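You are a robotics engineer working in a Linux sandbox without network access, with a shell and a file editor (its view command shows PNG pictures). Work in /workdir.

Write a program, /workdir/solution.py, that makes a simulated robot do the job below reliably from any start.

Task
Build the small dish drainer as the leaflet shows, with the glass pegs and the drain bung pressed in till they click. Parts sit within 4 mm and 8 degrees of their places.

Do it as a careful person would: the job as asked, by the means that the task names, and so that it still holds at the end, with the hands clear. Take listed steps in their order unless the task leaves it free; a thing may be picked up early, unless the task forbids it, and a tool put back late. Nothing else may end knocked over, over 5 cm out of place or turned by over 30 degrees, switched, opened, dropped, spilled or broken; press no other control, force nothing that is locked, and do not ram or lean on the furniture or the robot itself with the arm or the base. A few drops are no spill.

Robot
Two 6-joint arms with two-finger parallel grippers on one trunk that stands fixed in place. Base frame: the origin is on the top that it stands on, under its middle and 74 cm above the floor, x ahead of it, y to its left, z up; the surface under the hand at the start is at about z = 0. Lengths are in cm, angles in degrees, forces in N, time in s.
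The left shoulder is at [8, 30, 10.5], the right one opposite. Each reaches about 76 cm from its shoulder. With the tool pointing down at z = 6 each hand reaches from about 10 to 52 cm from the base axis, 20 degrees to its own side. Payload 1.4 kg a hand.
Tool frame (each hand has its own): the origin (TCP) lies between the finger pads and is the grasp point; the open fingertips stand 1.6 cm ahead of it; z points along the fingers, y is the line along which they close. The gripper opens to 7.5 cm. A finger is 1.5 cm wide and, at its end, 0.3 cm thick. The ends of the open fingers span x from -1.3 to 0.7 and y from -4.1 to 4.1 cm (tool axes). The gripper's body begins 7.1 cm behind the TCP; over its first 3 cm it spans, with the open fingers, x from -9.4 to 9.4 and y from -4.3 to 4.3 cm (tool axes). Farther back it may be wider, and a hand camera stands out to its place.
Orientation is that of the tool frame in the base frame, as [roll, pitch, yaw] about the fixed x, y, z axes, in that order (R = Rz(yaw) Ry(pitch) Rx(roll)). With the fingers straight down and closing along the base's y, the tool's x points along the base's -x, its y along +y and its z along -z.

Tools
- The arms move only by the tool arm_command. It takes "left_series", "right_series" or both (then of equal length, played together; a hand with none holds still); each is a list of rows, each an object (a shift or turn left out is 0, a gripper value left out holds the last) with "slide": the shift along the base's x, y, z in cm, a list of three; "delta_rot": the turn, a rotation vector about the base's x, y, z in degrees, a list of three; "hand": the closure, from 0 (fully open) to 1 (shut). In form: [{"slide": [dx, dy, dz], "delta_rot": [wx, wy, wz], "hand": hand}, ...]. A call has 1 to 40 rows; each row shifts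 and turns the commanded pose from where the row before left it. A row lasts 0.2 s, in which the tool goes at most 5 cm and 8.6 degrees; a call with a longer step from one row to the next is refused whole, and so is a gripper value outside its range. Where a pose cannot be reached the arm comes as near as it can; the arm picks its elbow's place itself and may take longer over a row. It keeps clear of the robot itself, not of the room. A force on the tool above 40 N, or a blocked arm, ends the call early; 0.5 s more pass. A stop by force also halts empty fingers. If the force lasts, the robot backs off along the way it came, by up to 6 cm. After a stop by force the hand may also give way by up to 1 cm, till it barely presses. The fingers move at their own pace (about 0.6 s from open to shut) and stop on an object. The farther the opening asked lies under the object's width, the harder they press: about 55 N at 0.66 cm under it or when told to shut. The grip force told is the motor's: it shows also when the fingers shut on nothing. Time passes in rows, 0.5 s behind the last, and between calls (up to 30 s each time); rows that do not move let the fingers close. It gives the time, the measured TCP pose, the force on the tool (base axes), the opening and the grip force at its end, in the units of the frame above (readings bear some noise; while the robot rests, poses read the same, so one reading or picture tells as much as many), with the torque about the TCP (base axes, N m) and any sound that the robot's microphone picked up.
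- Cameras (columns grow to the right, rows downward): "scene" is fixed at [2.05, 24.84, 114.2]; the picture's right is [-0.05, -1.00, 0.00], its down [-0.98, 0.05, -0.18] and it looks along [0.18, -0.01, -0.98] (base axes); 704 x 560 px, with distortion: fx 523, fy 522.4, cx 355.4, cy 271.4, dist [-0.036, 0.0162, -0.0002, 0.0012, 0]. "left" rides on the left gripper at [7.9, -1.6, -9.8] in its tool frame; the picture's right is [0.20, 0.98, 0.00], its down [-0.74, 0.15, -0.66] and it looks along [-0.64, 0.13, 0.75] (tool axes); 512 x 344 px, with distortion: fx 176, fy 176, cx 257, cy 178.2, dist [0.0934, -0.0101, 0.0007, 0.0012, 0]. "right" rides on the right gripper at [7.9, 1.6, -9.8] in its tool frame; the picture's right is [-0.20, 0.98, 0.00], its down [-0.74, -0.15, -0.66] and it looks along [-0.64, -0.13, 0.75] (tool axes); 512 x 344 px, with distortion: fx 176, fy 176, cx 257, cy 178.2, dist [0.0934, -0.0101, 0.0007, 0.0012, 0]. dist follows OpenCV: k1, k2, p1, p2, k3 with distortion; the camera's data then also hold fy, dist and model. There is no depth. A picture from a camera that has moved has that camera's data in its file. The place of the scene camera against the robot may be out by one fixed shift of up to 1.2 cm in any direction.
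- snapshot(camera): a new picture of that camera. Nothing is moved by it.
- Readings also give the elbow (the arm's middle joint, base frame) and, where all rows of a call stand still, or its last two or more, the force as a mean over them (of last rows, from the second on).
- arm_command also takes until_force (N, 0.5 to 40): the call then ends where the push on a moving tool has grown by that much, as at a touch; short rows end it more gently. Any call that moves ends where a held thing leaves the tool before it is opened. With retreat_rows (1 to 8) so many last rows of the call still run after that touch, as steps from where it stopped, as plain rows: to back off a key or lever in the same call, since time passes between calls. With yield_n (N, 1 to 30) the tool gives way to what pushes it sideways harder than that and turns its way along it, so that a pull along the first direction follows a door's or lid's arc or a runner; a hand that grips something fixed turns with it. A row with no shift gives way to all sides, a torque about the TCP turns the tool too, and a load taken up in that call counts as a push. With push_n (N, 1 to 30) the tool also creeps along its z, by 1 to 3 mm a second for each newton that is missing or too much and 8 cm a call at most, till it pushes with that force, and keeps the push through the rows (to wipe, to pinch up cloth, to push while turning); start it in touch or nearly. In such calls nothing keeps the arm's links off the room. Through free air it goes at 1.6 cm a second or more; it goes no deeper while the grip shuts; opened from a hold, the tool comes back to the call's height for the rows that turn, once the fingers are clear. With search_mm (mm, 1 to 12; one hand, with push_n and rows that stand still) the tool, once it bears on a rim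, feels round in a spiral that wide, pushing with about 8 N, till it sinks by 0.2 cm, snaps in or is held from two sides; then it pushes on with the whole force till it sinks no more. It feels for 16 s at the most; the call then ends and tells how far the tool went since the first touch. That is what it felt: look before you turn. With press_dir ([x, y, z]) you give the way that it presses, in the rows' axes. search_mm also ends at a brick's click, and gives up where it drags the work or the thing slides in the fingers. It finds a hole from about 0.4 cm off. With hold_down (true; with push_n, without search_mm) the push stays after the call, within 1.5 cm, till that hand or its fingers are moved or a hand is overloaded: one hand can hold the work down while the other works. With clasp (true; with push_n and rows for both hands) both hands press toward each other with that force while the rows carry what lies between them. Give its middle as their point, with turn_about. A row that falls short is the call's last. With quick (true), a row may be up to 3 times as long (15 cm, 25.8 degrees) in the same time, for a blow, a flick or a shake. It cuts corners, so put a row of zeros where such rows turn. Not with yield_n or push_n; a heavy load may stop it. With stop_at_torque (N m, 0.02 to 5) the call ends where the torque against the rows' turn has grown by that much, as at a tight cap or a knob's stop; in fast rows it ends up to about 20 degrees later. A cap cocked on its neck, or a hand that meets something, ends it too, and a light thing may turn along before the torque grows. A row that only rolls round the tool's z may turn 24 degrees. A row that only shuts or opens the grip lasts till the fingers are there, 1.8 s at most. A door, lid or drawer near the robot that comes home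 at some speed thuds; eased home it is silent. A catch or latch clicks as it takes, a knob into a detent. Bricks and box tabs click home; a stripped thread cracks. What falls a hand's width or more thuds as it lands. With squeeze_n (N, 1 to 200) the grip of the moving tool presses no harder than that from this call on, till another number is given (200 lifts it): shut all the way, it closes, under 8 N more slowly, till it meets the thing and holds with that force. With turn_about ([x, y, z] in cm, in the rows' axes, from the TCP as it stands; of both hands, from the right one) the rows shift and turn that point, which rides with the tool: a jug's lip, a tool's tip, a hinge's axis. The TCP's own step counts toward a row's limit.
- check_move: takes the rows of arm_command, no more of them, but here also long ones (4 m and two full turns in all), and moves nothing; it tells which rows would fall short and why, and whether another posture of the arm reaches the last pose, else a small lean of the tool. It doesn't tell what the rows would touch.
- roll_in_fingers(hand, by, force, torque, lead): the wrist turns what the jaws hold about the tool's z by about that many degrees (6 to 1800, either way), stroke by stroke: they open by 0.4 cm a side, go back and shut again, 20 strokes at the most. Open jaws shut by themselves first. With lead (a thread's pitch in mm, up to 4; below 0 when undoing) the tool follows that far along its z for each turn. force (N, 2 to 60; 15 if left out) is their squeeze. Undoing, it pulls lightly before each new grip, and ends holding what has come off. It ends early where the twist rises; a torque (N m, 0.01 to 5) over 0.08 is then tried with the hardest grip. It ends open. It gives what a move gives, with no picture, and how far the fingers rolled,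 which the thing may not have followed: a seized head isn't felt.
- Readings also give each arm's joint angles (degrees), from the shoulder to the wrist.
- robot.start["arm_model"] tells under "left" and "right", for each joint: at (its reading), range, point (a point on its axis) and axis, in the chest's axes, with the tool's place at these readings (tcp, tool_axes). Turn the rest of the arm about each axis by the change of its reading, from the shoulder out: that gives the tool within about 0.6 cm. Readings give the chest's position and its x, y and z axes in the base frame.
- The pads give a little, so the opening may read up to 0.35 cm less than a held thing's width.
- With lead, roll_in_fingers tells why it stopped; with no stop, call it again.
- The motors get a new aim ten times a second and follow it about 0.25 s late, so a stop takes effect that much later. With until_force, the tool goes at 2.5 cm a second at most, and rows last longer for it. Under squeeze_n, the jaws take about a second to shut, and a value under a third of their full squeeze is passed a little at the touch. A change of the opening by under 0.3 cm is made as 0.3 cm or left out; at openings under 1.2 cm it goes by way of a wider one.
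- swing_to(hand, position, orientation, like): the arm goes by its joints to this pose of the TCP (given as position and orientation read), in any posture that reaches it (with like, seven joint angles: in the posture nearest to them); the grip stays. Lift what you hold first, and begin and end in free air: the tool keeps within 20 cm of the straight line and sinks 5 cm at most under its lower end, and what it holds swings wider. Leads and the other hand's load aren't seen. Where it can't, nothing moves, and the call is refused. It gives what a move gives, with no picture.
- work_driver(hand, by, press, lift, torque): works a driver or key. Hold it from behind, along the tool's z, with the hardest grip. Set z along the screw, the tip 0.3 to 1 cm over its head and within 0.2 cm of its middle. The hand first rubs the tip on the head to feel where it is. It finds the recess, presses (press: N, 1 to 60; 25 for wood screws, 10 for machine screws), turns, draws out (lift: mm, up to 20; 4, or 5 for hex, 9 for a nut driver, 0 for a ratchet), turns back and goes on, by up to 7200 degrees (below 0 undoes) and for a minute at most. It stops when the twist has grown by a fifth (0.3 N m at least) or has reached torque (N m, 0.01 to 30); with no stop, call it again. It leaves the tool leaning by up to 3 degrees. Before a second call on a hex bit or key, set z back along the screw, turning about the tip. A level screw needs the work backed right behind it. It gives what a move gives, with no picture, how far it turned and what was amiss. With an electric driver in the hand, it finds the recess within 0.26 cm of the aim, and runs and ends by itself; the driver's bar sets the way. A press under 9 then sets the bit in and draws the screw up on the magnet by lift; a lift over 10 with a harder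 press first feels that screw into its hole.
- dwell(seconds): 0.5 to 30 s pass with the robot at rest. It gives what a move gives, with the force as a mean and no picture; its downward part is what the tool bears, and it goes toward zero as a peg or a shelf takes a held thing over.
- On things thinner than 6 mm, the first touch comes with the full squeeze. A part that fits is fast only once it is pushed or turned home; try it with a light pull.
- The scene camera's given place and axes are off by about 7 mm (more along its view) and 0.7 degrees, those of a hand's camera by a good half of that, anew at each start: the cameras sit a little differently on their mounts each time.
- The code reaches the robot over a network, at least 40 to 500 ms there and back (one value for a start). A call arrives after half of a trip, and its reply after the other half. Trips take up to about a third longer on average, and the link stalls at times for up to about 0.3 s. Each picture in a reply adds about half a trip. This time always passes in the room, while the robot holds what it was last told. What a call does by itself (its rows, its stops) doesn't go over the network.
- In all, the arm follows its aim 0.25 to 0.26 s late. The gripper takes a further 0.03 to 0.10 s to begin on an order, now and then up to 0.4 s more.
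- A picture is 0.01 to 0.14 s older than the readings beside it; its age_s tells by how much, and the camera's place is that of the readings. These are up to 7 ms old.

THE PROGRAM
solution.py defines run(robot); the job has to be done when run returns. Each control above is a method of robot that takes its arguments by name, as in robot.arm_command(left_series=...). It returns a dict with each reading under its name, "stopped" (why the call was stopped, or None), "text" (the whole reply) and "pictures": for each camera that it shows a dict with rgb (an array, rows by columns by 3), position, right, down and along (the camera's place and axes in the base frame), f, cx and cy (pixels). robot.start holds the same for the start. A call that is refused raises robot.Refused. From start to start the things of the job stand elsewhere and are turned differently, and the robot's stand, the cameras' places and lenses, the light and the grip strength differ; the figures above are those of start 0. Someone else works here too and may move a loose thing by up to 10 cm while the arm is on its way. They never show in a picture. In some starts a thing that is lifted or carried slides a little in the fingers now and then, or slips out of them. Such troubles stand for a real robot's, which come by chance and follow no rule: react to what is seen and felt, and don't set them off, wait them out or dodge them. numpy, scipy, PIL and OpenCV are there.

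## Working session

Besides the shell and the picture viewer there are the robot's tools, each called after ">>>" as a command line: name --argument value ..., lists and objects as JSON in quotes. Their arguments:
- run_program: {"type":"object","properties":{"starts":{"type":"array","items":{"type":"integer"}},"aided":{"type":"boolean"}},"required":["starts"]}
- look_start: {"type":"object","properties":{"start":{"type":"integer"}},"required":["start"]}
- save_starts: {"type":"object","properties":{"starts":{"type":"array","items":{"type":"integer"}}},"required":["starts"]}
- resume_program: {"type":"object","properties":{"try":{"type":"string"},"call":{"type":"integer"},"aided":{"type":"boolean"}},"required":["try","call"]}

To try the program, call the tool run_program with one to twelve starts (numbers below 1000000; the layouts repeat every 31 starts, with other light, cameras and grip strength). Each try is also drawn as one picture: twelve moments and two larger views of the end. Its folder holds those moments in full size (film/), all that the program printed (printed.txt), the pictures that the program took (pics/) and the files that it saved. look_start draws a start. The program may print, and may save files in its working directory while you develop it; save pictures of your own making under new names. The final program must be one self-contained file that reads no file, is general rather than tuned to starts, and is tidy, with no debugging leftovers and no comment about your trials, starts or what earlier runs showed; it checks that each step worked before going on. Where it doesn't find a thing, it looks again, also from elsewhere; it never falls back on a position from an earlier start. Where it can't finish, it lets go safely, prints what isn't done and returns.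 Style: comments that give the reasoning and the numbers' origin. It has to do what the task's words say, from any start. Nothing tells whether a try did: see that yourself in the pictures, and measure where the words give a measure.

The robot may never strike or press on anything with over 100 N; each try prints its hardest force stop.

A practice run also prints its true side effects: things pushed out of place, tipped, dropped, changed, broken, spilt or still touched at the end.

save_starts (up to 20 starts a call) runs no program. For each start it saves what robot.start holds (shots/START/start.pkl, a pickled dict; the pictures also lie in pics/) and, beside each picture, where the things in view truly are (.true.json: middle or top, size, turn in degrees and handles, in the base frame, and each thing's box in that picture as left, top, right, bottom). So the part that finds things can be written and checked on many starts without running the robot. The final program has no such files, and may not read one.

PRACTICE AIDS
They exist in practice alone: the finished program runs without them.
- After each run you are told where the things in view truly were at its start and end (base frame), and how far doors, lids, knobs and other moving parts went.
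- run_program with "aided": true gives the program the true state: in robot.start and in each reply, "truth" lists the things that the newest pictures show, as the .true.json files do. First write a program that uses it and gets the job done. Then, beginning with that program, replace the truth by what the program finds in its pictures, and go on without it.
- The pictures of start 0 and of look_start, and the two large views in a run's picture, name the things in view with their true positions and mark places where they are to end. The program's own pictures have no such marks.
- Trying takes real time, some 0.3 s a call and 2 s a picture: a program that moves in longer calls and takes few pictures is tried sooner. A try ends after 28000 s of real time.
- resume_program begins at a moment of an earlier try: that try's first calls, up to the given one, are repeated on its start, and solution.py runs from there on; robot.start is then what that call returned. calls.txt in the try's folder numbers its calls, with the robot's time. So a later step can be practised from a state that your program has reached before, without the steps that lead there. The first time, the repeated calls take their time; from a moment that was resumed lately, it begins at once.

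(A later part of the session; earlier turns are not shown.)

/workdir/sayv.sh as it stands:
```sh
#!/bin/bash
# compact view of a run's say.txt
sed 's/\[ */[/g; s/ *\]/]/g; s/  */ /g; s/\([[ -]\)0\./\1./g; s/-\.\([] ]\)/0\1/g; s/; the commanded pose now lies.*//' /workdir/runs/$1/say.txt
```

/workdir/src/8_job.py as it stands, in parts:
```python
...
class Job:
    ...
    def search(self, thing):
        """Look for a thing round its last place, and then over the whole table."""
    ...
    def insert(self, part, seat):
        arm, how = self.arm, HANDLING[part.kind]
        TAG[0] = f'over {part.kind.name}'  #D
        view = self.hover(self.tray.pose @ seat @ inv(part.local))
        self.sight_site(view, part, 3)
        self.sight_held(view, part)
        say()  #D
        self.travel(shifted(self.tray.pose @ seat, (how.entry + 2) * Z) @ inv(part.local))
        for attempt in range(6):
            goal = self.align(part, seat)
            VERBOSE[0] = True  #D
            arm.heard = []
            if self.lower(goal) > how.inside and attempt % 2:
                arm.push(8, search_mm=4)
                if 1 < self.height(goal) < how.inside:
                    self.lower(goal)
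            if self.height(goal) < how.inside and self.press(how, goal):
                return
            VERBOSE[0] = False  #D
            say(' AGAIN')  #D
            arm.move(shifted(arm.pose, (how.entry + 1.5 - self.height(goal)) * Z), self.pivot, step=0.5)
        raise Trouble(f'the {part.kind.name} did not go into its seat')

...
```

>>> run_program --starts '[0,1,2,3,4,6,7,8,12,16,26,30]' --aided true

```text
start 0: the program ran to its end; ended at 1025 s after 532 calls; force stops 0; side effects: none; picture: runs/016_start0/film.png
truly, at the start (base frame, cm): drainer base middle [27.6, 30.6, 1.2], turned -89.0 degrees; drainer rail middle [44.0, 48.0, 0.9], turned -90.0 degrees; drainer rail middle [44.0, 17.0, 0.9], turned -90.0 degrees; plate hoop middle [18.6, 64.1, 5.1], turned 10.0 degrees; plate hoop middle [21.9, 64.6, 5.1], turned 10.0 degrees; plate hoop middle [25.3, 65.2, 5.1], turned 10.0 degrees; plate hoop middle [28.6, 65.8, 5.1], turned 10.0 degrees; plate hoop middle [32.0, 66.4, 5.1], turned 10.0 degrees; plate hoop middle [35.3, 67.0, 5.1], turned 10.0 degrees; plate hoop middle [38.7, 67.6, 5.1], turned 10.0 degrees; cutlery cup middle [23.1, 4.7, 4.3], turned -87.0 degrees; cup divider middle [24.5, -6.0, 5.7], turned -69.0 degrees; glass peg middle [33.7, 6.1, 5.6], turned -96.0 degrees; glass peg middle [39.3, 5.5, 5.6], turned -96.0 degrees; glass peg middle [33.2, 0.5, 5.6], turned -96.0 degrees; glass peg middle [38.8, 0.0, 5.6], turned -96.0 degrees
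truly, at the end (base frame, cm): drainer base middle [27.5, 30.5, 1.2], turned -90.0 degrees; drainer rail middle [36.4, 35.0, 1.7], turned -90.0 degrees; drainer rail middle [27.4, 35.0, 1.7], turned 90.0 degrees; plate hoop middle [32.0, 24.8, 5.5], turned -90.0 degrees; plate hoop middle [31.9, 28.2, 5.5], turned -89.0 degrees; plate hoop middle [32.0, 31.4, 5.5], turned -90.0 degrees; plate hoop middle [29.7, 33.9, 2.0], turned -79.0 degrees; plate hoop middle [31.9, 38.4, 5.5], turned -90.0 degrees; plate hoop middle [31.9, 41.8, 5.5], turned -90.0 degrees; plate hoop middle [31.9, 45.2, 5.5], turned -89.0 degrees; cutlery cup middle [32.1, 15.6, 5.1], turned -90.0 degrees; cup divider middle [32.2, 15.6, 6.5], turned -90.0 degrees; glass peg middle [19.9, 38.5, 6.1], turned -30.0 degrees; glass peg middle [20.1, 23.5, 6.1], turned -9.0 degrees; glass peg middle [20.0, 31.0, 6.1], turned -10.0 degrees; drain bung middle [20.1, 15.4, 2.1], turned -142.0 degrees
bung: the bung is not at its place

start 1: the program ran to its end; ended at 1034 s after 458 calls; force stops 0; side effects: none; picture: runs/016_start1/film.png
truly, at the start (base frame, cm): drainer base middle [26.7, 31.4, 1.2], turned -91.0 degrees; drainer rail middle [42.9, 47.7, 0.9], turned -88.0 degrees; drainer rail middle [44.8, 12.3, 0.9], turned -92.0 degrees; plate hoop middle [12.7, 63.9, 5.1], turned -5.0 degrees; plate hoop middle [16.1, 63.6, 5.1], turned -5.0 degrees; plate hoop middle [19.5, 63.3, 5.1], turned -5.0 degrees; plate hoop middle [22.8, 63.0, 5.1], turned -5.0 degrees; plate hoop middle [26.2, 62.8, 5.1], turned -5.0 degrees; plate hoop middle [29.6, 62.5, 5.1], turned -5.0 degrees; plate hoop middle [33.0, 62.2, 5.1], turned -5.0 degrees; cutlery cup middle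 [19.4, 4.5, 4.3], turned -87.0 degrees; cup divider middle [25.8, -5.5, 5.7], turned -83.0 degrees; glass peg middle [32.9, 6.3, 5.6], turned -90.0 degrees; glass peg middle [38.5, 6.3, 5.6], turned -90.0 degrees; glass peg middle [32.9, 0.7, 5.6], turned -90.0 degrees; glass peg middle [38.5, 0.7, 5.6], turned -90.0 degrees
truly, at the end (base frame, cm): drainer base middle [26.7, 31.4, 1.2], turned -91.0 degrees; drainer rail middle [35.7, 35.8, 1.7], turned -91.0 degrees; drainer rail middle [26.7, 35.9, 1.7], turned 89.0 degrees; plate hoop middle [31.0, 25.6, 5.5], turned -91.0 degrees; plate hoop middle [31.1, 29.1, 5.5], turned -91.0 degrees; plate hoop middle [31.2, 32.5, 5.5], turned -91.0 degrees; plate hoop middle [31.2, 35.9, 5.5], turned -91.0 degrees; plate hoop middle [31.3, 39.5, 5.5], turned -91.0 degrees; plate hoop middle [31.4, 42.7, 5.5], turned -91.0 degrees; plate hoop middle [31.4, 46.1, 5.5], turned -91.0 degrees; cutlery cup middle [31.1, 16.5, 5.1], turned -91.0 degrees; cup divider middle [31.1, 16.5, 6.5], turned -91.0 degrees; glass peg middle [19.4, 39.6, 6.1], turned 19.0 degrees; glass peg middle [19.2, 32.1, 6.1], turned -62.0 degrees; glass peg middle [19.1, 24.6, 6.1], turned -59.0 degrees; drain bung middle [19.0, 16.6, 2.1], turned 102.0 degrees

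start 2: the program ran to its end; ended at 1037 s after 526 calls; force stops 0; side effects: none; picture: runs/016_start2/film.png
truly, at the start (base frame, cm): drainer base middle [25.9, 31.5, 1.2], turned -91.0 degrees; drainer rail middle [41.9, 51.9, 0.9], turned -90.0 degrees; drainer rail middle [41.7, 19.3, 0.9], turned -91.0 degrees; plate hoop middle [8.6, 62.4, 5.1], turned 3.0 degrees; plate hoop middle [12.0, 62.5, 5.1], turned 3.0 degrees; plate hoop middle [15.4, 62.7, 5.1], turned 3.0 degrees; plate hoop middle [18.8, 62.8, 5.1], turned 3.0 degrees; plate hoop middle [22.2, 63.0, 5.1], turned 3.0 degrees; plate hoop middle [25.6, 63.1, 5.1], turned 3.0 degrees; plate hoop middle [29.0, 63.3, 5.1], turned 3.0 degrees; cutlery cup middle [18.0, 5.0, 4.3], turned -91.0 degrees; cup divider middle [27.0, -7.7, 5.7], turned -74.0 degrees; glass peg middle [31.1, 5.7, 5.6], turned -92.0 degrees; glass peg middle [36.7, 5.5, 5.6], turned -92.0 degrees; glass peg middle [30.9, 0.1, 5.6], turned -92.0 degrees; glass peg middle [36.5, -0.1, 5.6], turned -92.0 degrees
truly, at the end (base frame, cm): drainer base middle [25.9, 31.5, 1.2], turned -91.0 degrees; drainer rail middle [34.9, 35.9, 1.7], turned -91.0 degrees; drainer rail middle [25.9, 36.0, 1.7], turned 89.0 degrees; plate hoop middle [30.3, 25.7, 5.5], turned -91.0 degrees; plate hoop middle [28.5, 27.7, 2.1], turned -75.0 degrees; plate hoop middle [30.4, 32.8, 5.5], turned -91.0 degrees; plate hoop middle [30.4, 35.9, 5.5], turned -91.0 degrees; plate hoop middle [30.5, 39.3, 5.5], turned -91.0 degrees; plate hoop middle [27.2, 41.5, 2.0], turned -70.0 degrees; plate hoop middle [30.6, 46.3, 5.5], turned -91.0 degrees; cutlery cup middle [30.2, 16.5, 5.1], turned -91.0 degrees; cup divider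 middle [30.2, 16.5, 6.5], turned -91.0 degrees; glass peg middle [18.5, 39.5, 6.1], turned -60.0 degrees; glass peg middle [18.3, 24.5, 6.1], turned -1.0 degrees; drain bung middle [18.2, 16.5, 2.1], turned -138.0 degrees; seal ring middle [18.0, -52.0, 1.0], turned -90.0 degrees

start 3: the program ran to its end; ended at 348 s after 167 calls; force stops 0; side effects: dd hoop6 is still touched; picture: runs/016_start3/film.png
truly, at the start (base frame, cm): drainer base middle [28.4, 35.4, 1.2], turned -90.0 degrees; drainer rail middle [46.3, 54.5, 0.9], turned -88.0 degrees; drainer rail middle [49.0, 22.0, 0.9], turned -90.0 degrees; plate hoop middle [15.9, 68.4, 5.1], turned -7.0 degrees; plate hoop middle [19.3, 68.0, 5.1], turned -7.0 degrees; plate hoop middle [22.7, 67.6, 5.1], turned -7.0 degrees; plate hoop middle [26.0, 67.2, 5.1], turned -7.0 degrees; plate hoop middle [29.4, 66.8, 5.1], turned -7.0 degrees; plate hoop middle [32.8, 66.3, 5.1], turned -7.0 degrees; plate hoop middle [36.2, 65.9, 5.1], turned -7.0 degrees; cutlery cup middle [24.8, 9.9, 4.3], turned -94.0 degrees; cup divider middle [28.5, 0.6, 5.7], turned -77.0 degrees; glass peg middle [36.7, 11.3, 5.6], turned -87.0 degrees; glass peg middle [42.2, 11.6, 5.6], turned -87.0 degrees; glass peg middle [36.9, 5.7, 5.6], turned -87.0 degrees; glass peg middle [42.5, 6.0, 5.6], turned -87.0 degrees
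truly, at the end (base frame, cm): drainer base middle [28.4, 35.4, 1.2], turned -90.0 degrees; drainer rail middle [28.7, 39.7, 3.7], turned 75.0 degrees; drainer rail middle [28.4, 39.9, 1.7], turned 90.0 degrees; plate hoop middle [15.9, 68.4, 5.1], turned -7.0 degrees; plate hoop middle [19.3, 68.0, 5.1], turned -7.0 degrees; plate hoop middle [22.7, 67.6, 5.1], turned -7.0 degrees; plate hoop middle [26.0, 67.2, 5.1], turned -7.0 degrees; plate hoop middle [29.4, 66.8, 5.1], turned -7.0 degrees; plate hoop middle [32.8, 66.3, 5.1], turned -7.0 degrees; plate hoop middle [28.6, 49.8, 19.3], turned -84.0 degrees; cutlery cup middle [24.8, 9.9, 4.3], turned -94.0 degrees; cup divider middle [28.5, 0.6, 5.7], turned -77.0 degrees; glass peg middle [36.7, 11.3, 5.6], turned -87.0 degrees; glass peg middle [42.2, 11.6, 5.6], turned -87.0 degrees; glass peg middle [36.9, 5.7, 5.6], turned -87.0 degrees; glass peg middle [42.5, 6.0, 5.6], turned -87.0 degrees
hoop: the base is not at its place
hoop: the base is not at its place
hoop: the base was not found
hoop: the base is not at its place
the hoop could not be put in

start 4: the program ran to its end; ended at 213 s after 86 calls; force stops 0; side effects: none; picture: runs/016_start4/film.png
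truly, at the start (base frame, cm): drainer base middle [32.3, 31.6, 1.2], turned -87.0 degrees; drainer rail middle [48.5, 49.7, 0.9], turned -88.0 degrees; drainer rail middle [49.8, 19.8, 0.9], turned -93.0 degrees; plate hoop middle [14.5, 64.1, 5.1], turned -8.0 degrees; plate hoop middle [17.9, 63.6, 5.1], turned -8.0 degrees; plate hoop middle [21.3, 63.1, 5.1], turned -8.0 degrees; plate hoop middle [24.6, 62.6, 5.1], turned -8.0 degrees; plate hoop middle [28.0, 62.1, 5.1], turned -8.0 degrees; plate hoop middle [31.4, 61.6, 5.1], turned -8.0 degrees; plate hoop middle [34.7, 61.2, 5.1], turned -8.0 degrees; cutlery cup middle [25.9, 4.7, 4.3], turned -92.0 degrees; cup divider middle [28.8, -6.6, 5.7], turned -87.0 degrees; glass peg middle [37.8, 5.1, 5.6], turned -105.0 degrees; glass peg middle [43.3, 3.7, 5.6], turned -105.0 degrees; glass peg middle [36.4, -0.3, 5.6], turned -105.0 degrees; glass peg middle [41.8, -1.7, 5.6], turned -105.0 degrees
truly, at the end (base frame, cm): drainer base middle [32.3, 31.6, 1.2], turned -87.0 degrees; drainer rail middle [41.4, 36.4, 2.5], turned -89.0 degrees; drainer rail middle [49.8, 19.8, 0.9], turned -93.0 degrees; plate hoop middle [14.5, 64.1, 5.1], turned -8.0 degrees; plate hoop middle [17.9, 63.6, 5.1], turned -8.0 degrees; plate hoop middle [21.3, 63.1, 5.1], turned -8.0 degrees; plate hoop middle [24.6, 62.6, 5.1], turned -8.0 degrees; plate hoop middle [28.0, 62.1, 5.1], turned -8.0 degrees; plate hoop middle [31.4, 61.6, 5.1], turned -8.0 degrees; plate hoop middle [34.7, 61.2, 5.1], turned -8.0 degrees; cutlery cup middle [25.9, 4.7, 4.3], turned -92.0 degrees; cup divider middle [28.8, -6.6, 5.7], turned -87.0 degrees; glass peg middle [37.8, 5.1, 5.6], turned -105.0 degrees; glass peg middle [43.3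, 3.7, 5.6], turned -105.0 degrees; glass peg middle [36.4, -0.3, 5.6], turned -105.0 degrees; glass peg middle [41.8, -1.7, 5.6], turned -105.0 degrees
rail: the base is not at its place
rail: the base is not at its place
rail: the base is not at its place
rail: the base is not at its place
the rail could not be put in

start 6: the program ran to its end; ended at 1027 s after 478 calls; force stops 0; side effects: none; picture: runs/016_start6/film.png
truly, at the start (base frame, cm): drainer base middle [27.9, 32.4, 1.2], turned -92.0 degrees; drainer rail middle [44.5, 46.6, 0.9], turned -88.0 degrees; drainer rail middle [45.0, 15.6, 0.9], turned -95.0 degrees; plate hoop middle [18.2, 64.6, 5.1], turned -6.0 degrees; plate hoop middle [21.6, 64.2, 5.1], turned -6.0 degrees; plate hoop middle [24.9, 63.9, 5.1], turned -6.0 degrees; plate hoop middle [28.3, 63.6, 5.1], turned -6.0 degrees; plate hoop middle [31.7, 63.2, 5.1], turned -6.0 degrees; plate hoop middle [35.1, 62.9, 5.1], turned -6.0 degrees; plate hoop middle [38.5, 62.6, 5.1], turned -6.0 degrees; cutlery cup middle [17.2, 4.5, 4.3], turned -94.0 degrees; cup divider middle [23.5, -5.5, 5.7], turned -97.0 degrees; glass peg middle [31.4, 5.5, 5.6], turned -89.0 degrees; glass peg middle [37.0, 5.6, 5.6], turned -89.0 degrees; glass peg middle [31.5, -0.1, 5.6], turned -89.0 degrees; glass peg middle [37.1, 0.0, 5.6], turned -89.0 degrees
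truly, at the end (base frame, cm): drainer base middle [27.8, 32.5, 1.2], turned -93.0 degrees; drainer rail middle [37.0, 36.6, 1.7], turned -93.0 degrees; drainer rail middle [28.0, 37.1, 1.7], turned 87.0 degrees; plate hoop middle [32.0, 26.7, 5.5], turned -93.0 degrees; plate hoop middle [32.2, 30.1, 5.5], turned -93.0 degrees; plate hoop middle [32.4, 33.7, 5.5], turned -93.0 degrees; plate hoop middle [32.5, 36.9, 5.5], turned -93.0 degrees; plate hoop middle [32.7, 40.2, 5.5], turned -93.0 degrees; plate hoop middle [32.9, 43.9, 5.5], turned -93.0 degrees; plate hoop middle [33.0, 47.0, 5.5], turned -93.0 degrees; cutlery cup middle [31.6, 17.4, 5.1], turned -93.0 degrees; cup divider middle [31.6, 17.4, 6.5], turned -93.0 degrees; glass peg middle [20.0, 25.9, 6.1], turned -24.0 degrees; glass peg middle [20.7, 40.8, 6.1], turned -25.0 degrees; glass peg middle [20.3, 33.4, 6.1], turned 14.0 degrees; drain bung middle [19.6, 17.9, 2.1], turned -95.0 degrees

start 7: the program ran to its end; ended at 1052 s after 509 calls; force stops 0; side effects: none; picture: runs/016_start7/film.png
truly, at the start (base frame, cm): drainer base middle [25.3, 31.8, 1.2], turned -91.0 degrees; drainer rail middle [43.7, 49.7, 0.9], turned -89.0 degrees; drainer rail middle [44.0, 17.0, 0.9], turned -90.0 degrees; plate hoop middle [11.2, 62.4, 5.1], turned -1.0 degrees; plate hoop middle [14.6, 62.4, 5.1], turned -1.0 degrees; plate hoop middle [18.0, 62.3, 5.1], turned -1.0 degrees; plate hoop middle [21.4, 62.3, 5.1], turned -1.0 degrees; plate hoop middle [24.8, 62.2, 5.1], turned -1.0 degrees; plate hoop middle [28.2, 62.1, 5.1], turned -1.0 degrees; plate hoop middle [31.6, 62.1, 5.1], turned -1.0 degrees; cutlery cup middle [21.1, 4.9, 4.3], turned -99.0 degrees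; cup divider middle [31.0, -6.7, 5.7], turned -98.0 degrees; glass peg middle [33.8, 7.7, 5.6], turned -106.0 degrees; glass peg middle [39.2, 6.1, 5.6], turned -106.0 degrees; glass peg middle [32.3, 2.3, 5.6], turned -106.0 degrees; glass peg middle [37.6, 0.8, 5.6], turned -106.0 degrees
truly, at the end (base frame, cm): drainer base middle [25.3, 31.8, 1.2], turned -91.0 degrees; drainer rail middle [34.3, 36.1, 1.7], turned -91.0 degrees; drainer rail middle [25.3, 36.3, 1.7], turned 89.0 degrees; plate hoop middle [29.6, 27.5, 4.5], turned -91.0 degrees; plate hoop middle [29.7, 29.8, 4.9], turned -91.0 degrees; plate hoop middle [29.7, 33.1, 5.5], turned -91.0 degrees; plate hoop middle [29.8, 36.2, 5.5], turned -91.0 degrees; plate hoop middle [29.9, 39.6, 5.5], turned -91.0 degrees; plate hoop middle [29.9, 43.0, 5.5], turned -91.0 degrees; plate hoop middle [29.9, 46.4, 5.5], turned -91.0 degrees; cutlery cup middle [29.5, 16.7, 5.1], turned -92.0 degrees; cup divider middle [29.5, 16.7, 6.5], turned -92.0 degrees; glass peg middle [17.9, 39.9, 6.1], turned 29.0 degrees; glass peg middle [17.6, 25.0, 6.1], turned 29.0 degrees; glass peg middle [18.0, 47.4, 6.1], turned -11.0 degrees; glass peg middle [17.8, 32.5, 6.1], turned 9.0 degrees

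start 8: the program ran to its end; ended at 1585 s after 611 calls; force stops 0; side effects: dd divider is still touched; picture: runs/016_start8/film.png
truly, at the start (base frame, cm): drainer base middle [25.7, 32.0, 1.2], turned -91.0 degrees; drainer rail middle [43.9, 47.7, 0.9], turned -93.0 degrees; drainer rail middle [43.5, 17.3, 0.9], turned -91.0 degrees; plate hoop middle [8.2, 60.1, 5.1], turned 18.0 degrees; plate hoop middle [11.4, 61.1, 5.1], turned 18.0 degrees; plate hoop middle [14.7, 62.2, 5.1], turned 18.0 degrees; plate hoop middle [17.9, 63.2, 5.1], turned 18.0 degrees; plate hoop middle [21.1, 64.2, 5.1], turned 18.0 degrees; plate hoop middle [24.4, 65.3, 5.1], turned 18.0 degrees; plate hoop middle [27.6, 66.3, 5.1], turned 18.0 degrees; cutlery cup middle [19.8, 6.0, 4.3], turned -81.0 degrees; cup divider middle [28.0, -6.9, 5.7], turned -99.0 degrees; glass peg middle [31.2, 5.9, 5.6], turned -75.0 degrees; glass peg middle [36.6, 7.4, 5.6], turned -75.0 degrees; glass peg middle [32.7, 0.5, 5.6], turned -75.0 degrees; glass peg middle [38.1, 2.0, 5.6], turned -75.0 degrees
truly, at the end (base frame, cm): drainer base middle [25.8, 32.0, 1.2], turned -91.0 degrees; drainer rail middle [34.8, 36.3, 1.7], turned -91.0 degrees; drainer rail middle [25.8, 36.5, 1.7], turned 89.0 degrees; plate hoop middle [30.1, 26.2, 5.5], turned -92.0 degrees; plate hoop middle [30.1, 29.6, 5.5], turned -92.0 degrees; plate hoop middle [30.2, 33.0, 5.5], turned -92.0 degrees; plate hoop middle [30.3, 36.4, 5.5], turned -91.0 degrees; plate hoop middle [30.4, 39.8, 5.5], turned -92.0 degrees; plate hoop middle [30.4, 43.4, 5.5], turned -92.0 degrees; plate hoop middle [30.5, 46.6, 5.5], turned -92.0 degrees; cutlery cup middle [30.0, 16.9, 5.1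], turned 89.0 degrees; cup divider middle [29.5, 17.1, 18.8], turned -90.0 degrees; glass peg middle [31.2, 5.9, 5.6], turned -75.0 degrees; glass peg middle [36.6, 7.4, 5.6], turned -75.0 degrees; glass peg middle [32.7, 0.5, 5.6], turned -75.0 degrees; glass peg middle [38.1, 2.0, 5.6], turned -75.0 degrees
cup: the cup is not at its place
divider: the divider did not go into its seat
divider: the divider did not go into its seat
divider: the divider did not go into its seat
divider: the divider did not go into its seat
the divider could not be put in

start 12: the program ran to its end; ended at 1346 s after 640 calls; force stops 0; side effects: none; picture: runs/016_start12/film.png
truly, at the start (base frame, cm): drainer base middle [26.8, 27.1, 1.2], turned -95.0 degrees; drainer rail middle [44.8, 45.1, 0.9], turned -90.0 degrees; drainer rail middle [44.0, 12.0, 0.9], turned -90.0 degrees; plate hoop middle [19.3, 60.7, 5.1], turned -3.0 degrees; plate hoop middle [22.7, 60.6, 5.1], turned -3.0 degrees; plate hoop middle [26.0, 60.4, 5.1], turned -3.0 degrees; plate hoop middle [29.4, 60.3, 5.1], turned -3.0 degrees; plate hoop middle [32.8, 60.1, 5.1], turned -3.0 degrees; plate hoop middle [36.2, 59.9, 5.1], turned -3.0 degrees; plate hoop middle [39.6, 59.8, 5.1], turned -3.0 degrees; cutlery cup middle [17.8, 1.2, 4.3], turned -90.0 degrees; cup divider middle [24.8, -6.7, 5.7], turned -86.0 degrees; glass peg middle [31.4, -3.1, 5.6], turned -59.0 degrees; glass peg middle [36.2, -0.2, 5.6], turned -59.0 degrees; glass peg middle [34.3, -7.9, 5.6], turned -59.0 degrees; glass peg middle [39.0, -5.0, 5.6], turned -59.0 degrees
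truly, at the end (base frame, cm): drainer base middle [26.8, 27.1, 1.2], turned -95.0 degrees; drainer rail middle [36.1, 30.7, 1.7], turned -95.0 degrees; drainer rail middle [27.2, 31.5, 1.7], turned 85.0 degrees; plate hoop middle [30.7, 20.8, 5.5], turned -95.0 degrees; plate hoop middle [31.1, 24.6, 5.5], turned -95.0 degrees; plate hoop middle [31.3, 27.7, 5.5], turned -95.0 degrees; plate hoop middle [31.6, 31.3, 5.5], turned -95.0 degrees; plate hoop middle [31.9, 34.5, 5.5], turned -95.0 degrees; plate hoop middle [32.3, 38.1, 5.5], turned -95.0 degrees; plate hoop middle [32.6, 41.2, 5.5], turned -95.0 degrees; cutlery cup middle [29.9, 11.8, 5.1], turned -95.0 degrees; cup divider middle [29.9, 11.9, 6.5], turned -95.0 degrees; glass peg middle [19.4, 28.2, 6.1], turned 34.0 degrees; glass peg middle [20.1, 35.7, 6.1], turned 75.0 degrees; glass peg middle [18.7, 20.8, 6.1], turned -5.0 degrees; drain bung middle [18.0, 12.8, 2.1], turned -121.0 degrees
divider: the divider did not go into its seat
peg: the peg did not go into its seat

start 16: the program ran to its end; ended at 671 s after 354 calls; force stops 0; side effects: none; picture: runs/016_start16/film.png
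truly, at the start (base frame, cm): drainer base middle [27.4, 7.6, 1.2], turned -91.0 degrees; drainer rail middle [49.0, 23.0, 0.9], turned -90.0 degrees; drainer rail middle [47.3, -6.5, 0.9], turned -88.0 degrees; plate hoop middle [24.0, 37.2, 5.1], turned 8.0 degrees; plate hoop middle [27.3, 37.7, 5.1], turned 8.0 degrees; plate hoop middle [30.7, 38.2, 5.1], turned 8.0 degrees; plate hoop middle [34.1, 38.7, 5.1], turned 8.0 degrees; plate hoop middle [37.4, 39.2, 5.1], turned 8.0 degrees; plate hoop middle [40.8, 39.7, 5.1], turned 8.0 degrees; plate hoop middle [44.2, 40.1, 5.1], turned 8.0 degrees; cutlery cup middle [22.6, -19.8, 4.3], turned -88.0 degrees; cup divider middle [32.8, -32.4, 5.7], turned -90.0 degrees; glass peg middle [36.0, -16.6, 5.6], turned -89.0 degrees; glass peg middle [41.6, -16.5, 5.6], turned -89.0 degrees; glass peg middle [36.1, -22.2, 5.6], turned -89.0 degrees; glass peg middle [41.7, -22.1, 5.6], turned -89.0 degrees
truly, at the end (base frame, cm): drainer base middle [27.4, 7.6, 1.2], turned -91.0 degrees; drainer rail middle [36.4, 12.1, 1.7], turned 89.0 degrees; drainer rail middle [27.4, 12.2, 1.7], turned -91.0 degrees; plate hoop middle [31.7, 1.7, 5.5], turned -91.0 degrees; plate hoop middle [31.8, 5.3, 5.5], turned -91.0 degrees; plate hoop middle [31.9, 8.7, 5.5], turned 89.0 degrees; plate hoop middle [31.8, 12.1, 5.5], turned 89.0 degrees; plate hoop middle [31.9, 15.5, 5.5], turned 89.0 degrees; plate hoop middle [31.9, 18.9, 5.5], turned 89.0 degrees; plate hoop middle [32.0, 22.3, 5.5], turned 89.0 degrees; cutlery cup middle [22.6, -20.0, 4.3], turned -89.0 degrees; cup divider middle [32.8, -32.4, 5.7], turned -90.0 degrees; glass peg middle [36.0, -16.6, 5.6], turned -89.0 degrees; glass peg middle [41.6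, -16.5, 5.6], turned -89.0 degrees; glass peg middle [41.7, -22.1, 5.6], turned -89.0 degrees; drain bung middle [17.5, -30.2, 1.3], turned -56.0 degrees
cup: the cup is not at its place
cup: the cup is not at its place
cup: the fingers shut to 0.0 cm on the cup
cup: the cup is not at its place
the cup could not be put in

start 26: the program ran to its end; ended at 1106 s after 530 calls; force stops 0; side effects: dd peg0 is still touched; picture: runs/016_start26/film.png
truly, at the start (base frame, cm): drainer base middle [27.6, 11.5, 1.2], turned -92.0 degrees; drainer rail middle [43.6, 26.8, 0.9], turned -92.0 degrees; drainer rail middle [43.7, -2.7, 0.9], turned -93.0 degrees; plate hoop middle [12.0, 47.9, 5.1], turned -16.0 degrees; plate hoop middle [15.3, 46.9, 5.1], turned -16.0 degrees; plate hoop middle [18.5, 45.9, 5.1], turned -16.0 degrees; plate hoop middle [21.8, 45.0, 5.1], turned -16.0 degrees; plate hoop middle [25.0, 44.0, 5.1], turned -16.0 degrees; plate hoop middle [28.3, 43.1, 5.1], turned -16.0 degrees; plate hoop middle [31.6, 42.1, 5.1], turned -16.0 degrees; cutlery cup middle [18.4, -15.9, 4.3], turned -91.0 degrees; cup divider middle [23.5, -25.2, 5.7], turned -82.0 degrees; glass peg middle [31.0, -13.8, 5.6], turned -91.0 degrees; glass peg middle [36.6, -13.9, 5.6], turned -91.0 degrees; glass peg middle [30.9, -19.4, 5.6], turned -91.0 degrees; glass peg middle [36.5, -19.5, 5.6], turned -91.0 degrees
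truly, at the end (base frame, cm): drainer base middle [25.8, 11.6, 1.2], turned -94.0 degrees; drainer rail middle [35.0, 15.6, 1.7], turned -94.0 degrees; drainer rail middle [26.0, 16.1, 1.7], turned -94.0 degrees; plate hoop middle [29.8, 5.7, 5.5], turned -93.0 degrees; plate hoop middle [30.0, 9.1, 5.5], turned -93.0 degrees; plate hoop middle [30.3, 12.5, 5.5], turned -93.0 degrees; plate hoop middle [30.5, 15.8, 5.5], turned -93.0 degrees; plate hoop middle [30.7, 19.2, 5.5], turned -93.0 degrees; plate hoop middle [30.1, 21.0, 3.2], turned -4.0 degrees; plate hoop middle [31.1, 27.4, 2.9], turned 106.0 degrees; cutlery cup middle [29.4, -3.7, 5.1], turned -93.0 degrees; cup divider middle [29.4, -3.6, 6.5], turned -93.0 degrees; glass peg middle [17.9, 23.9, 19.3], turned -32.0 degrees; glass peg middle [36.9, -13.9, 5.6], turned -93.0 degrees; glass peg middle [31.1, -19.2, 5.6], turned -93.0 degrees; glass peg middle [36.7, -19.5, 5.6], turned -93.0 degrees
peg: the base is not at its place
peg: the base is not at its place
peg: the base is not at its place
peg: the base is not at its place
the peg could not be put in

start 30: the program ran to its end; ended at 1385 s after 597 calls; force stops 0; side effects: none; picture: runs/016_start30/film.png
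truly, at the start (base frame, cm): drainer base middle [28.2, 32.1, 1.2], turned -91.0 degrees; drainer rail middle [44.0, 48.0, 0.9], turned -90.0 degrees; drainer rail middle [44.0, 16.5, 0.9], turned -89.0 degrees; plate hoop middle [12.0, 60.3, 5.1], turned 14.0 degrees; plate hoop middle [15.3, 61.1, 5.1], turned 14.0 degrees; plate hoop middle [18.6, 61.9, 5.1], turned 14.0 degrees; plate hoop middle [21.9, 62.7, 5.1], turned 14.0 degrees; plate hoop middle [25.2, 63.6, 5.1], turned 14.0 degrees; plate hoop middle [28.5, 64.4, 5.1], turned 14.0 degrees; plate hoop middle [31.8, 65.2, 5.1], turned 14.0 degrees; cutlery cup middle [18.1, 6.5, 4.3], turned -98.0 degrees; cup divider middle [24.3, -7.4, 5.7], turned -86.0 degrees; glass peg middle [32.0, 3.8, 5.6], turned -93.0 degrees; glass peg middle [31.7, -1.8, 5.6], turned -93.0 degrees; glass peg middle [37.3, -2.1, 5.6], turned -93.0 degrees; drain bung middle [4.6, 9.0, 1.3], turned -68.0 degrees
truly, at the end (base frame, cm): drainer base middle [28.2, 32.1, 1.2], turned -91.0 degrees; drainer rail middle [37.2, 36.4, 1.7], turned -91.0 degrees; drainer rail middle [28.2, 36.6, 1.7], turned 89.0 degrees; plate hoop middle [32.5, 26.3, 5.5], turned -91.0 degrees; plate hoop middle [30.8, 26.0, 2.1], turned -74.0 degrees; plate hoop middle [32.6, 33.1, 5.5], turned -91.0 degrees; plate hoop middle [32.8, 36.5, 5.5], turned -91.0 degrees; plate hoop middle [32.8, 39.9, 5.5], turned -91.0 degrees; plate hoop middle [32.9, 43.3, 5.5], turned -91.0 degrees; plate hoop middle [31.9, 65.2, 5.1], turned 14.0 degrees; cutlery cup middle [32.3, 17.0, 5.1], turned -92.0 degrees; cup divider middle [32.3, 17.1, 6.5], turned -92.0 degrees; glass peg middle [20.9, 40.3, 6.1], turned -11.0 degrees; glass peg middle [20.5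, 25.3, 6.1], turned -133.0 degrees; glass peg middle [21.0, 47.8, 6.1], turned 9.0 degrees; glass peg middle [20.7, 32.8, 6.1], turned 8.0 degrees
bung: the bung is not at its place
bung: the fingers shut to 0.0 cm on the bung
```

```bash
cd /workdir
cat > dig.py <<'E'
#!/usr/bin/env python3
import sys,re,subprocess,glob
for run in sum((sorted(glob.glob('/workdir/runs/'+a+('*' if '_' not in a else ''))) for a in sys.argv[1:]),[]):
    run=run.split('/')[-1]
    t=subprocess.run(['/workdir/sayv.sh',run],capture_output=True,text=True).stdout
    print('#',run);clean=[]
    for blk in t.split('== ')[1:]:
        name=blk.split('\n')[0];ev=[]
        v=re.search(r' v(\d+) ',blk)
        for m in re.finditer(r'SLID|AGAIN|SEARCH \w+|REFOUND|TROUBLE [^\n]*|search_mm|left the[^\n\[]*|leaves[^\n\[]*|slip[^\n\[]*|heard=\w+|placed (\S+) (\d+) (\[[^\]]*\])|NOTE [^\n]*|cal \w+',blk):
            s=m.group(0)
            if s.startswith('placed'):
                if float(m.group(1))>=.7: continue
                s='placed %s/%s'%(m.group(1),m.group(2))
            if s=='heard=snap':continue
            ev.append({'SLID':'S','AGAIN':'A','search_mm':'~'}.get(s,' <'+s.replace('TROUBLE ','!')[:70]+'> '))
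        if ev: print('  ',name,'v'+(v.group(1) if v else ''),''.join(ev))
        else: clean.append(name.split()[0][0])
    print('   clean:',''.join(clean))
E
chmod +x dig.py; ./dig.py 016; ls -l --time-style=full-iso runs/016_*/say.txt | awk '{print $7,$9}' | cut -c1-8,19-
```

```text
# 016_start0
   rail 0 47 v19 A
   hoop 0 114 v39 S
   hoop 0 170 v55 A~AA <placed .38/73> 
   hoop 0 251 v77 A~
   hoop 0 287 v87 A
   cup 0 323 v97 A~
   divider 0 357 v107 A~
   bung 0 494 v149  <!the bung is not at its place> 
   bung 1 501 v152  <SEARCH bung> 
   clean: rhhhpppp
# 016_start1
   rail 0 48 v19 A~
   hoop 0 138 v45 A
   divider 0 292 v95 A~
   clean: rhhhhhhcppppb
# 016_start12
   rail 0 49 v19 A~AA~
   hoop 0 107 v33 A~
   hoop 0 140 v43 AS
   hoop 0 268 v85  <placed .69/71> 
   cup 0 293 v93 A
   divider 0 326 v103 A~AA~AA~A <!the divider did not go into its seat> 
   divider 1 393 v120 A~AA~AA
   peg 0 501 v152 SA~AA~AA~A <!the peg did not go into its seat> 
   peg 1 571 v169 S
   clean: rhhhhpppb
# 016_start16
   hoop 0 74 v27 AS~ASA
   hoop 0 128 v41 S
   hoop 0 179 v57 AS
   hoop 0 209 v67 A~AS
   cup 0 299 v95  <!the cup is not at its place> 
   cup 1 312 v99  <SEARCH cup>  <!the cup is not at its place> 
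   cup 2 327 v103  <SEARCH cup>  <!the fingers shut to .0 cm on the cup> 
   cup 3 341 v105  <!the cup is not at its place> 
   clean: rrhhh
# 016_start2
   hoop 0 100 v35 AS~ASAS~AAS <placed .34/70> 
   hoop 0 255 v77 AS~ASAS <placed .49/68> 
   clean: rrhhhhhcdppppb
# 016_start26
   rail 0 22 v11 A~
   rail 0 57 v21 A~
   hoop 0 92 v31 A~A <placed .41/74> 
   hoop 0 148 v45 A~ASAS~ASAS~ <placed .33/64> 
   hoop 0 325 v95 A~
   divider 0 381 v117  <cal right> A~
   peg 0 426 v127 ASAAS~A <!the base is not at its place> 
   peg 1 486 v142  <SEARCH base> A <!the base is not at its place> 
   peg 2 500 v147  <SEARCH base> ASA <!the base is not at its place> 
   peg 3 525 v154  <SEARCH base>  <!the base is not at its place> 
   clean: hhhhc
# 016_start3
   rail 0 49 v19 A~A
   hoop 0 96 v31 A~A <!the base is not at its place> 
   hoop 1 136 v42  <SEARCH base>  <!the base is not at its place> 
   hoop 2 141 v  <SEARCH base>  <!the base was not found> 
   hoop 3 164 v54  <!the base is not at its place> 
   clean: r
# 016_start30
   rail 0 46 v19 A~ASA~A
   hoop 0 112 v35  <left the tool >  <placed .21/82> 
   hoop 0 137 v43 A
   hoop 0 169 v53 A~
   hoop 0 203 v63 S
   hoop 0 228 v71 A~AS
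   hoop 0 273 v83 A~AAS~ <placed .52/54> 
   hoop 0 328 v97 A~A
   cup 0 372 v109 A
   divider 0 404 v119 A
   bung 0 547 v161  <!the bung is not at its place> 
   bung 1 554 v164  <SEARCH bung>  <!the fingers shut to .0 cm on the bung> 
   clean: rppppb
# 016_start4
   rail 0 22 v11  <left the tool > ASS <!the base is not at its place> 
   rail 1 59 v22  <SEARCH base>  <!the base is not at its place> 
   rail 2 68 v25  <SEARCH base>  <!the base is not at its place> 
   rail 3 77 v28  <SEARCH base>  <!the base is not at its place> 
   clean: 
# 016_start6
   hoop 0 98 v35 S
   hoop 0 128 v43 A
   hoop 0 185 v61 SA
   hoop 0 247 v79 AS
   clean: rrhhhcdppppb
# 016_start7
   rail 0 22 v11 A
   rail 0 58 v21 A~
   hoop 0 94 v31 A~
   hoop 0 228 v73 AS~AA <placed .37/65> 
   hoop 0 280 v87 AS~ <placed .32/68> 
   peg 0 418 v129 A
   clean: hhhhcdpppb
# 016_start8
   rail 0 48 v19 A~
   hoop 0 131 v45 A
   hoop 0 187 v63 S
   hoop 0 214 v71 A
   cup 0 272 v89  <!the cup is not at its place> 
   cup 1 279 v92  <SEARCH cup> A~
   divider 0 314 v102 AAAAAA <!the divider did not go into its seat> 
   divider 1 403 v119 AAAAAA <!the divider did not go into its seat> 
   divider 2 474 v132 AAAAAA <!the divider did not go into its seat> 
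   divider 3 550 v145 A~AA~AA~A <!the divider did not go into its seat> 
   clean: rhhhh
20:45:57 runs/016_start0/say.txt
20:43:40 runs/016_start1/say.txt
20:56:20 runs/016_start12/say.txt
20:36:20 runs/016_start16/say.txt
20:46:39 runs/016_start2/say.txt
20:53:56 runs/016_start26/say.txt
20:31:15 runs/016_start3/say.txt
20:52:01 runs/016_start30/say.txt
20:27:53 runs/016_start4/say.txt
20:43:12 runs/016_start6/say.txt
20:45:06 runs/016_start7/say.txt
21:03:56 runs/016_start8/say.txt
```

```bash
cd /workdir && ls && wc -l src/*.py
```

```text
T1.pkl
T2.pkl
T3.pkl
__pycache__
arm1.py
base0.py
base1.py
base2.py
build.sh
cal009.pkl
cal1.py
ctl1.py
devlib.py
dig.py
dv.py
ex1.py
ex2.py
ex3.py
ex4.py
fing.pkl
fing0.py
fing1.py
geo0.py
gridv.py
kin.py
mont.py
pics
runs
sayv.sh
shots
show.py
solution.py
src
src_014
start0
sub.py
t.sh
t_.py
tdet.py
tplan.py
ttray.py
v
vis0.py
zoom.py
  110 src/1_geom.py
  249 src/2_shapes.py
  179 src/3_vision.py
  192 src/4_scene.py
  124 src/5_arm.py
   70 src/6_calib.py
   98 src/7_plan.py
  366 src/8_job.py
   45 src/dev.py
 1433 total
```

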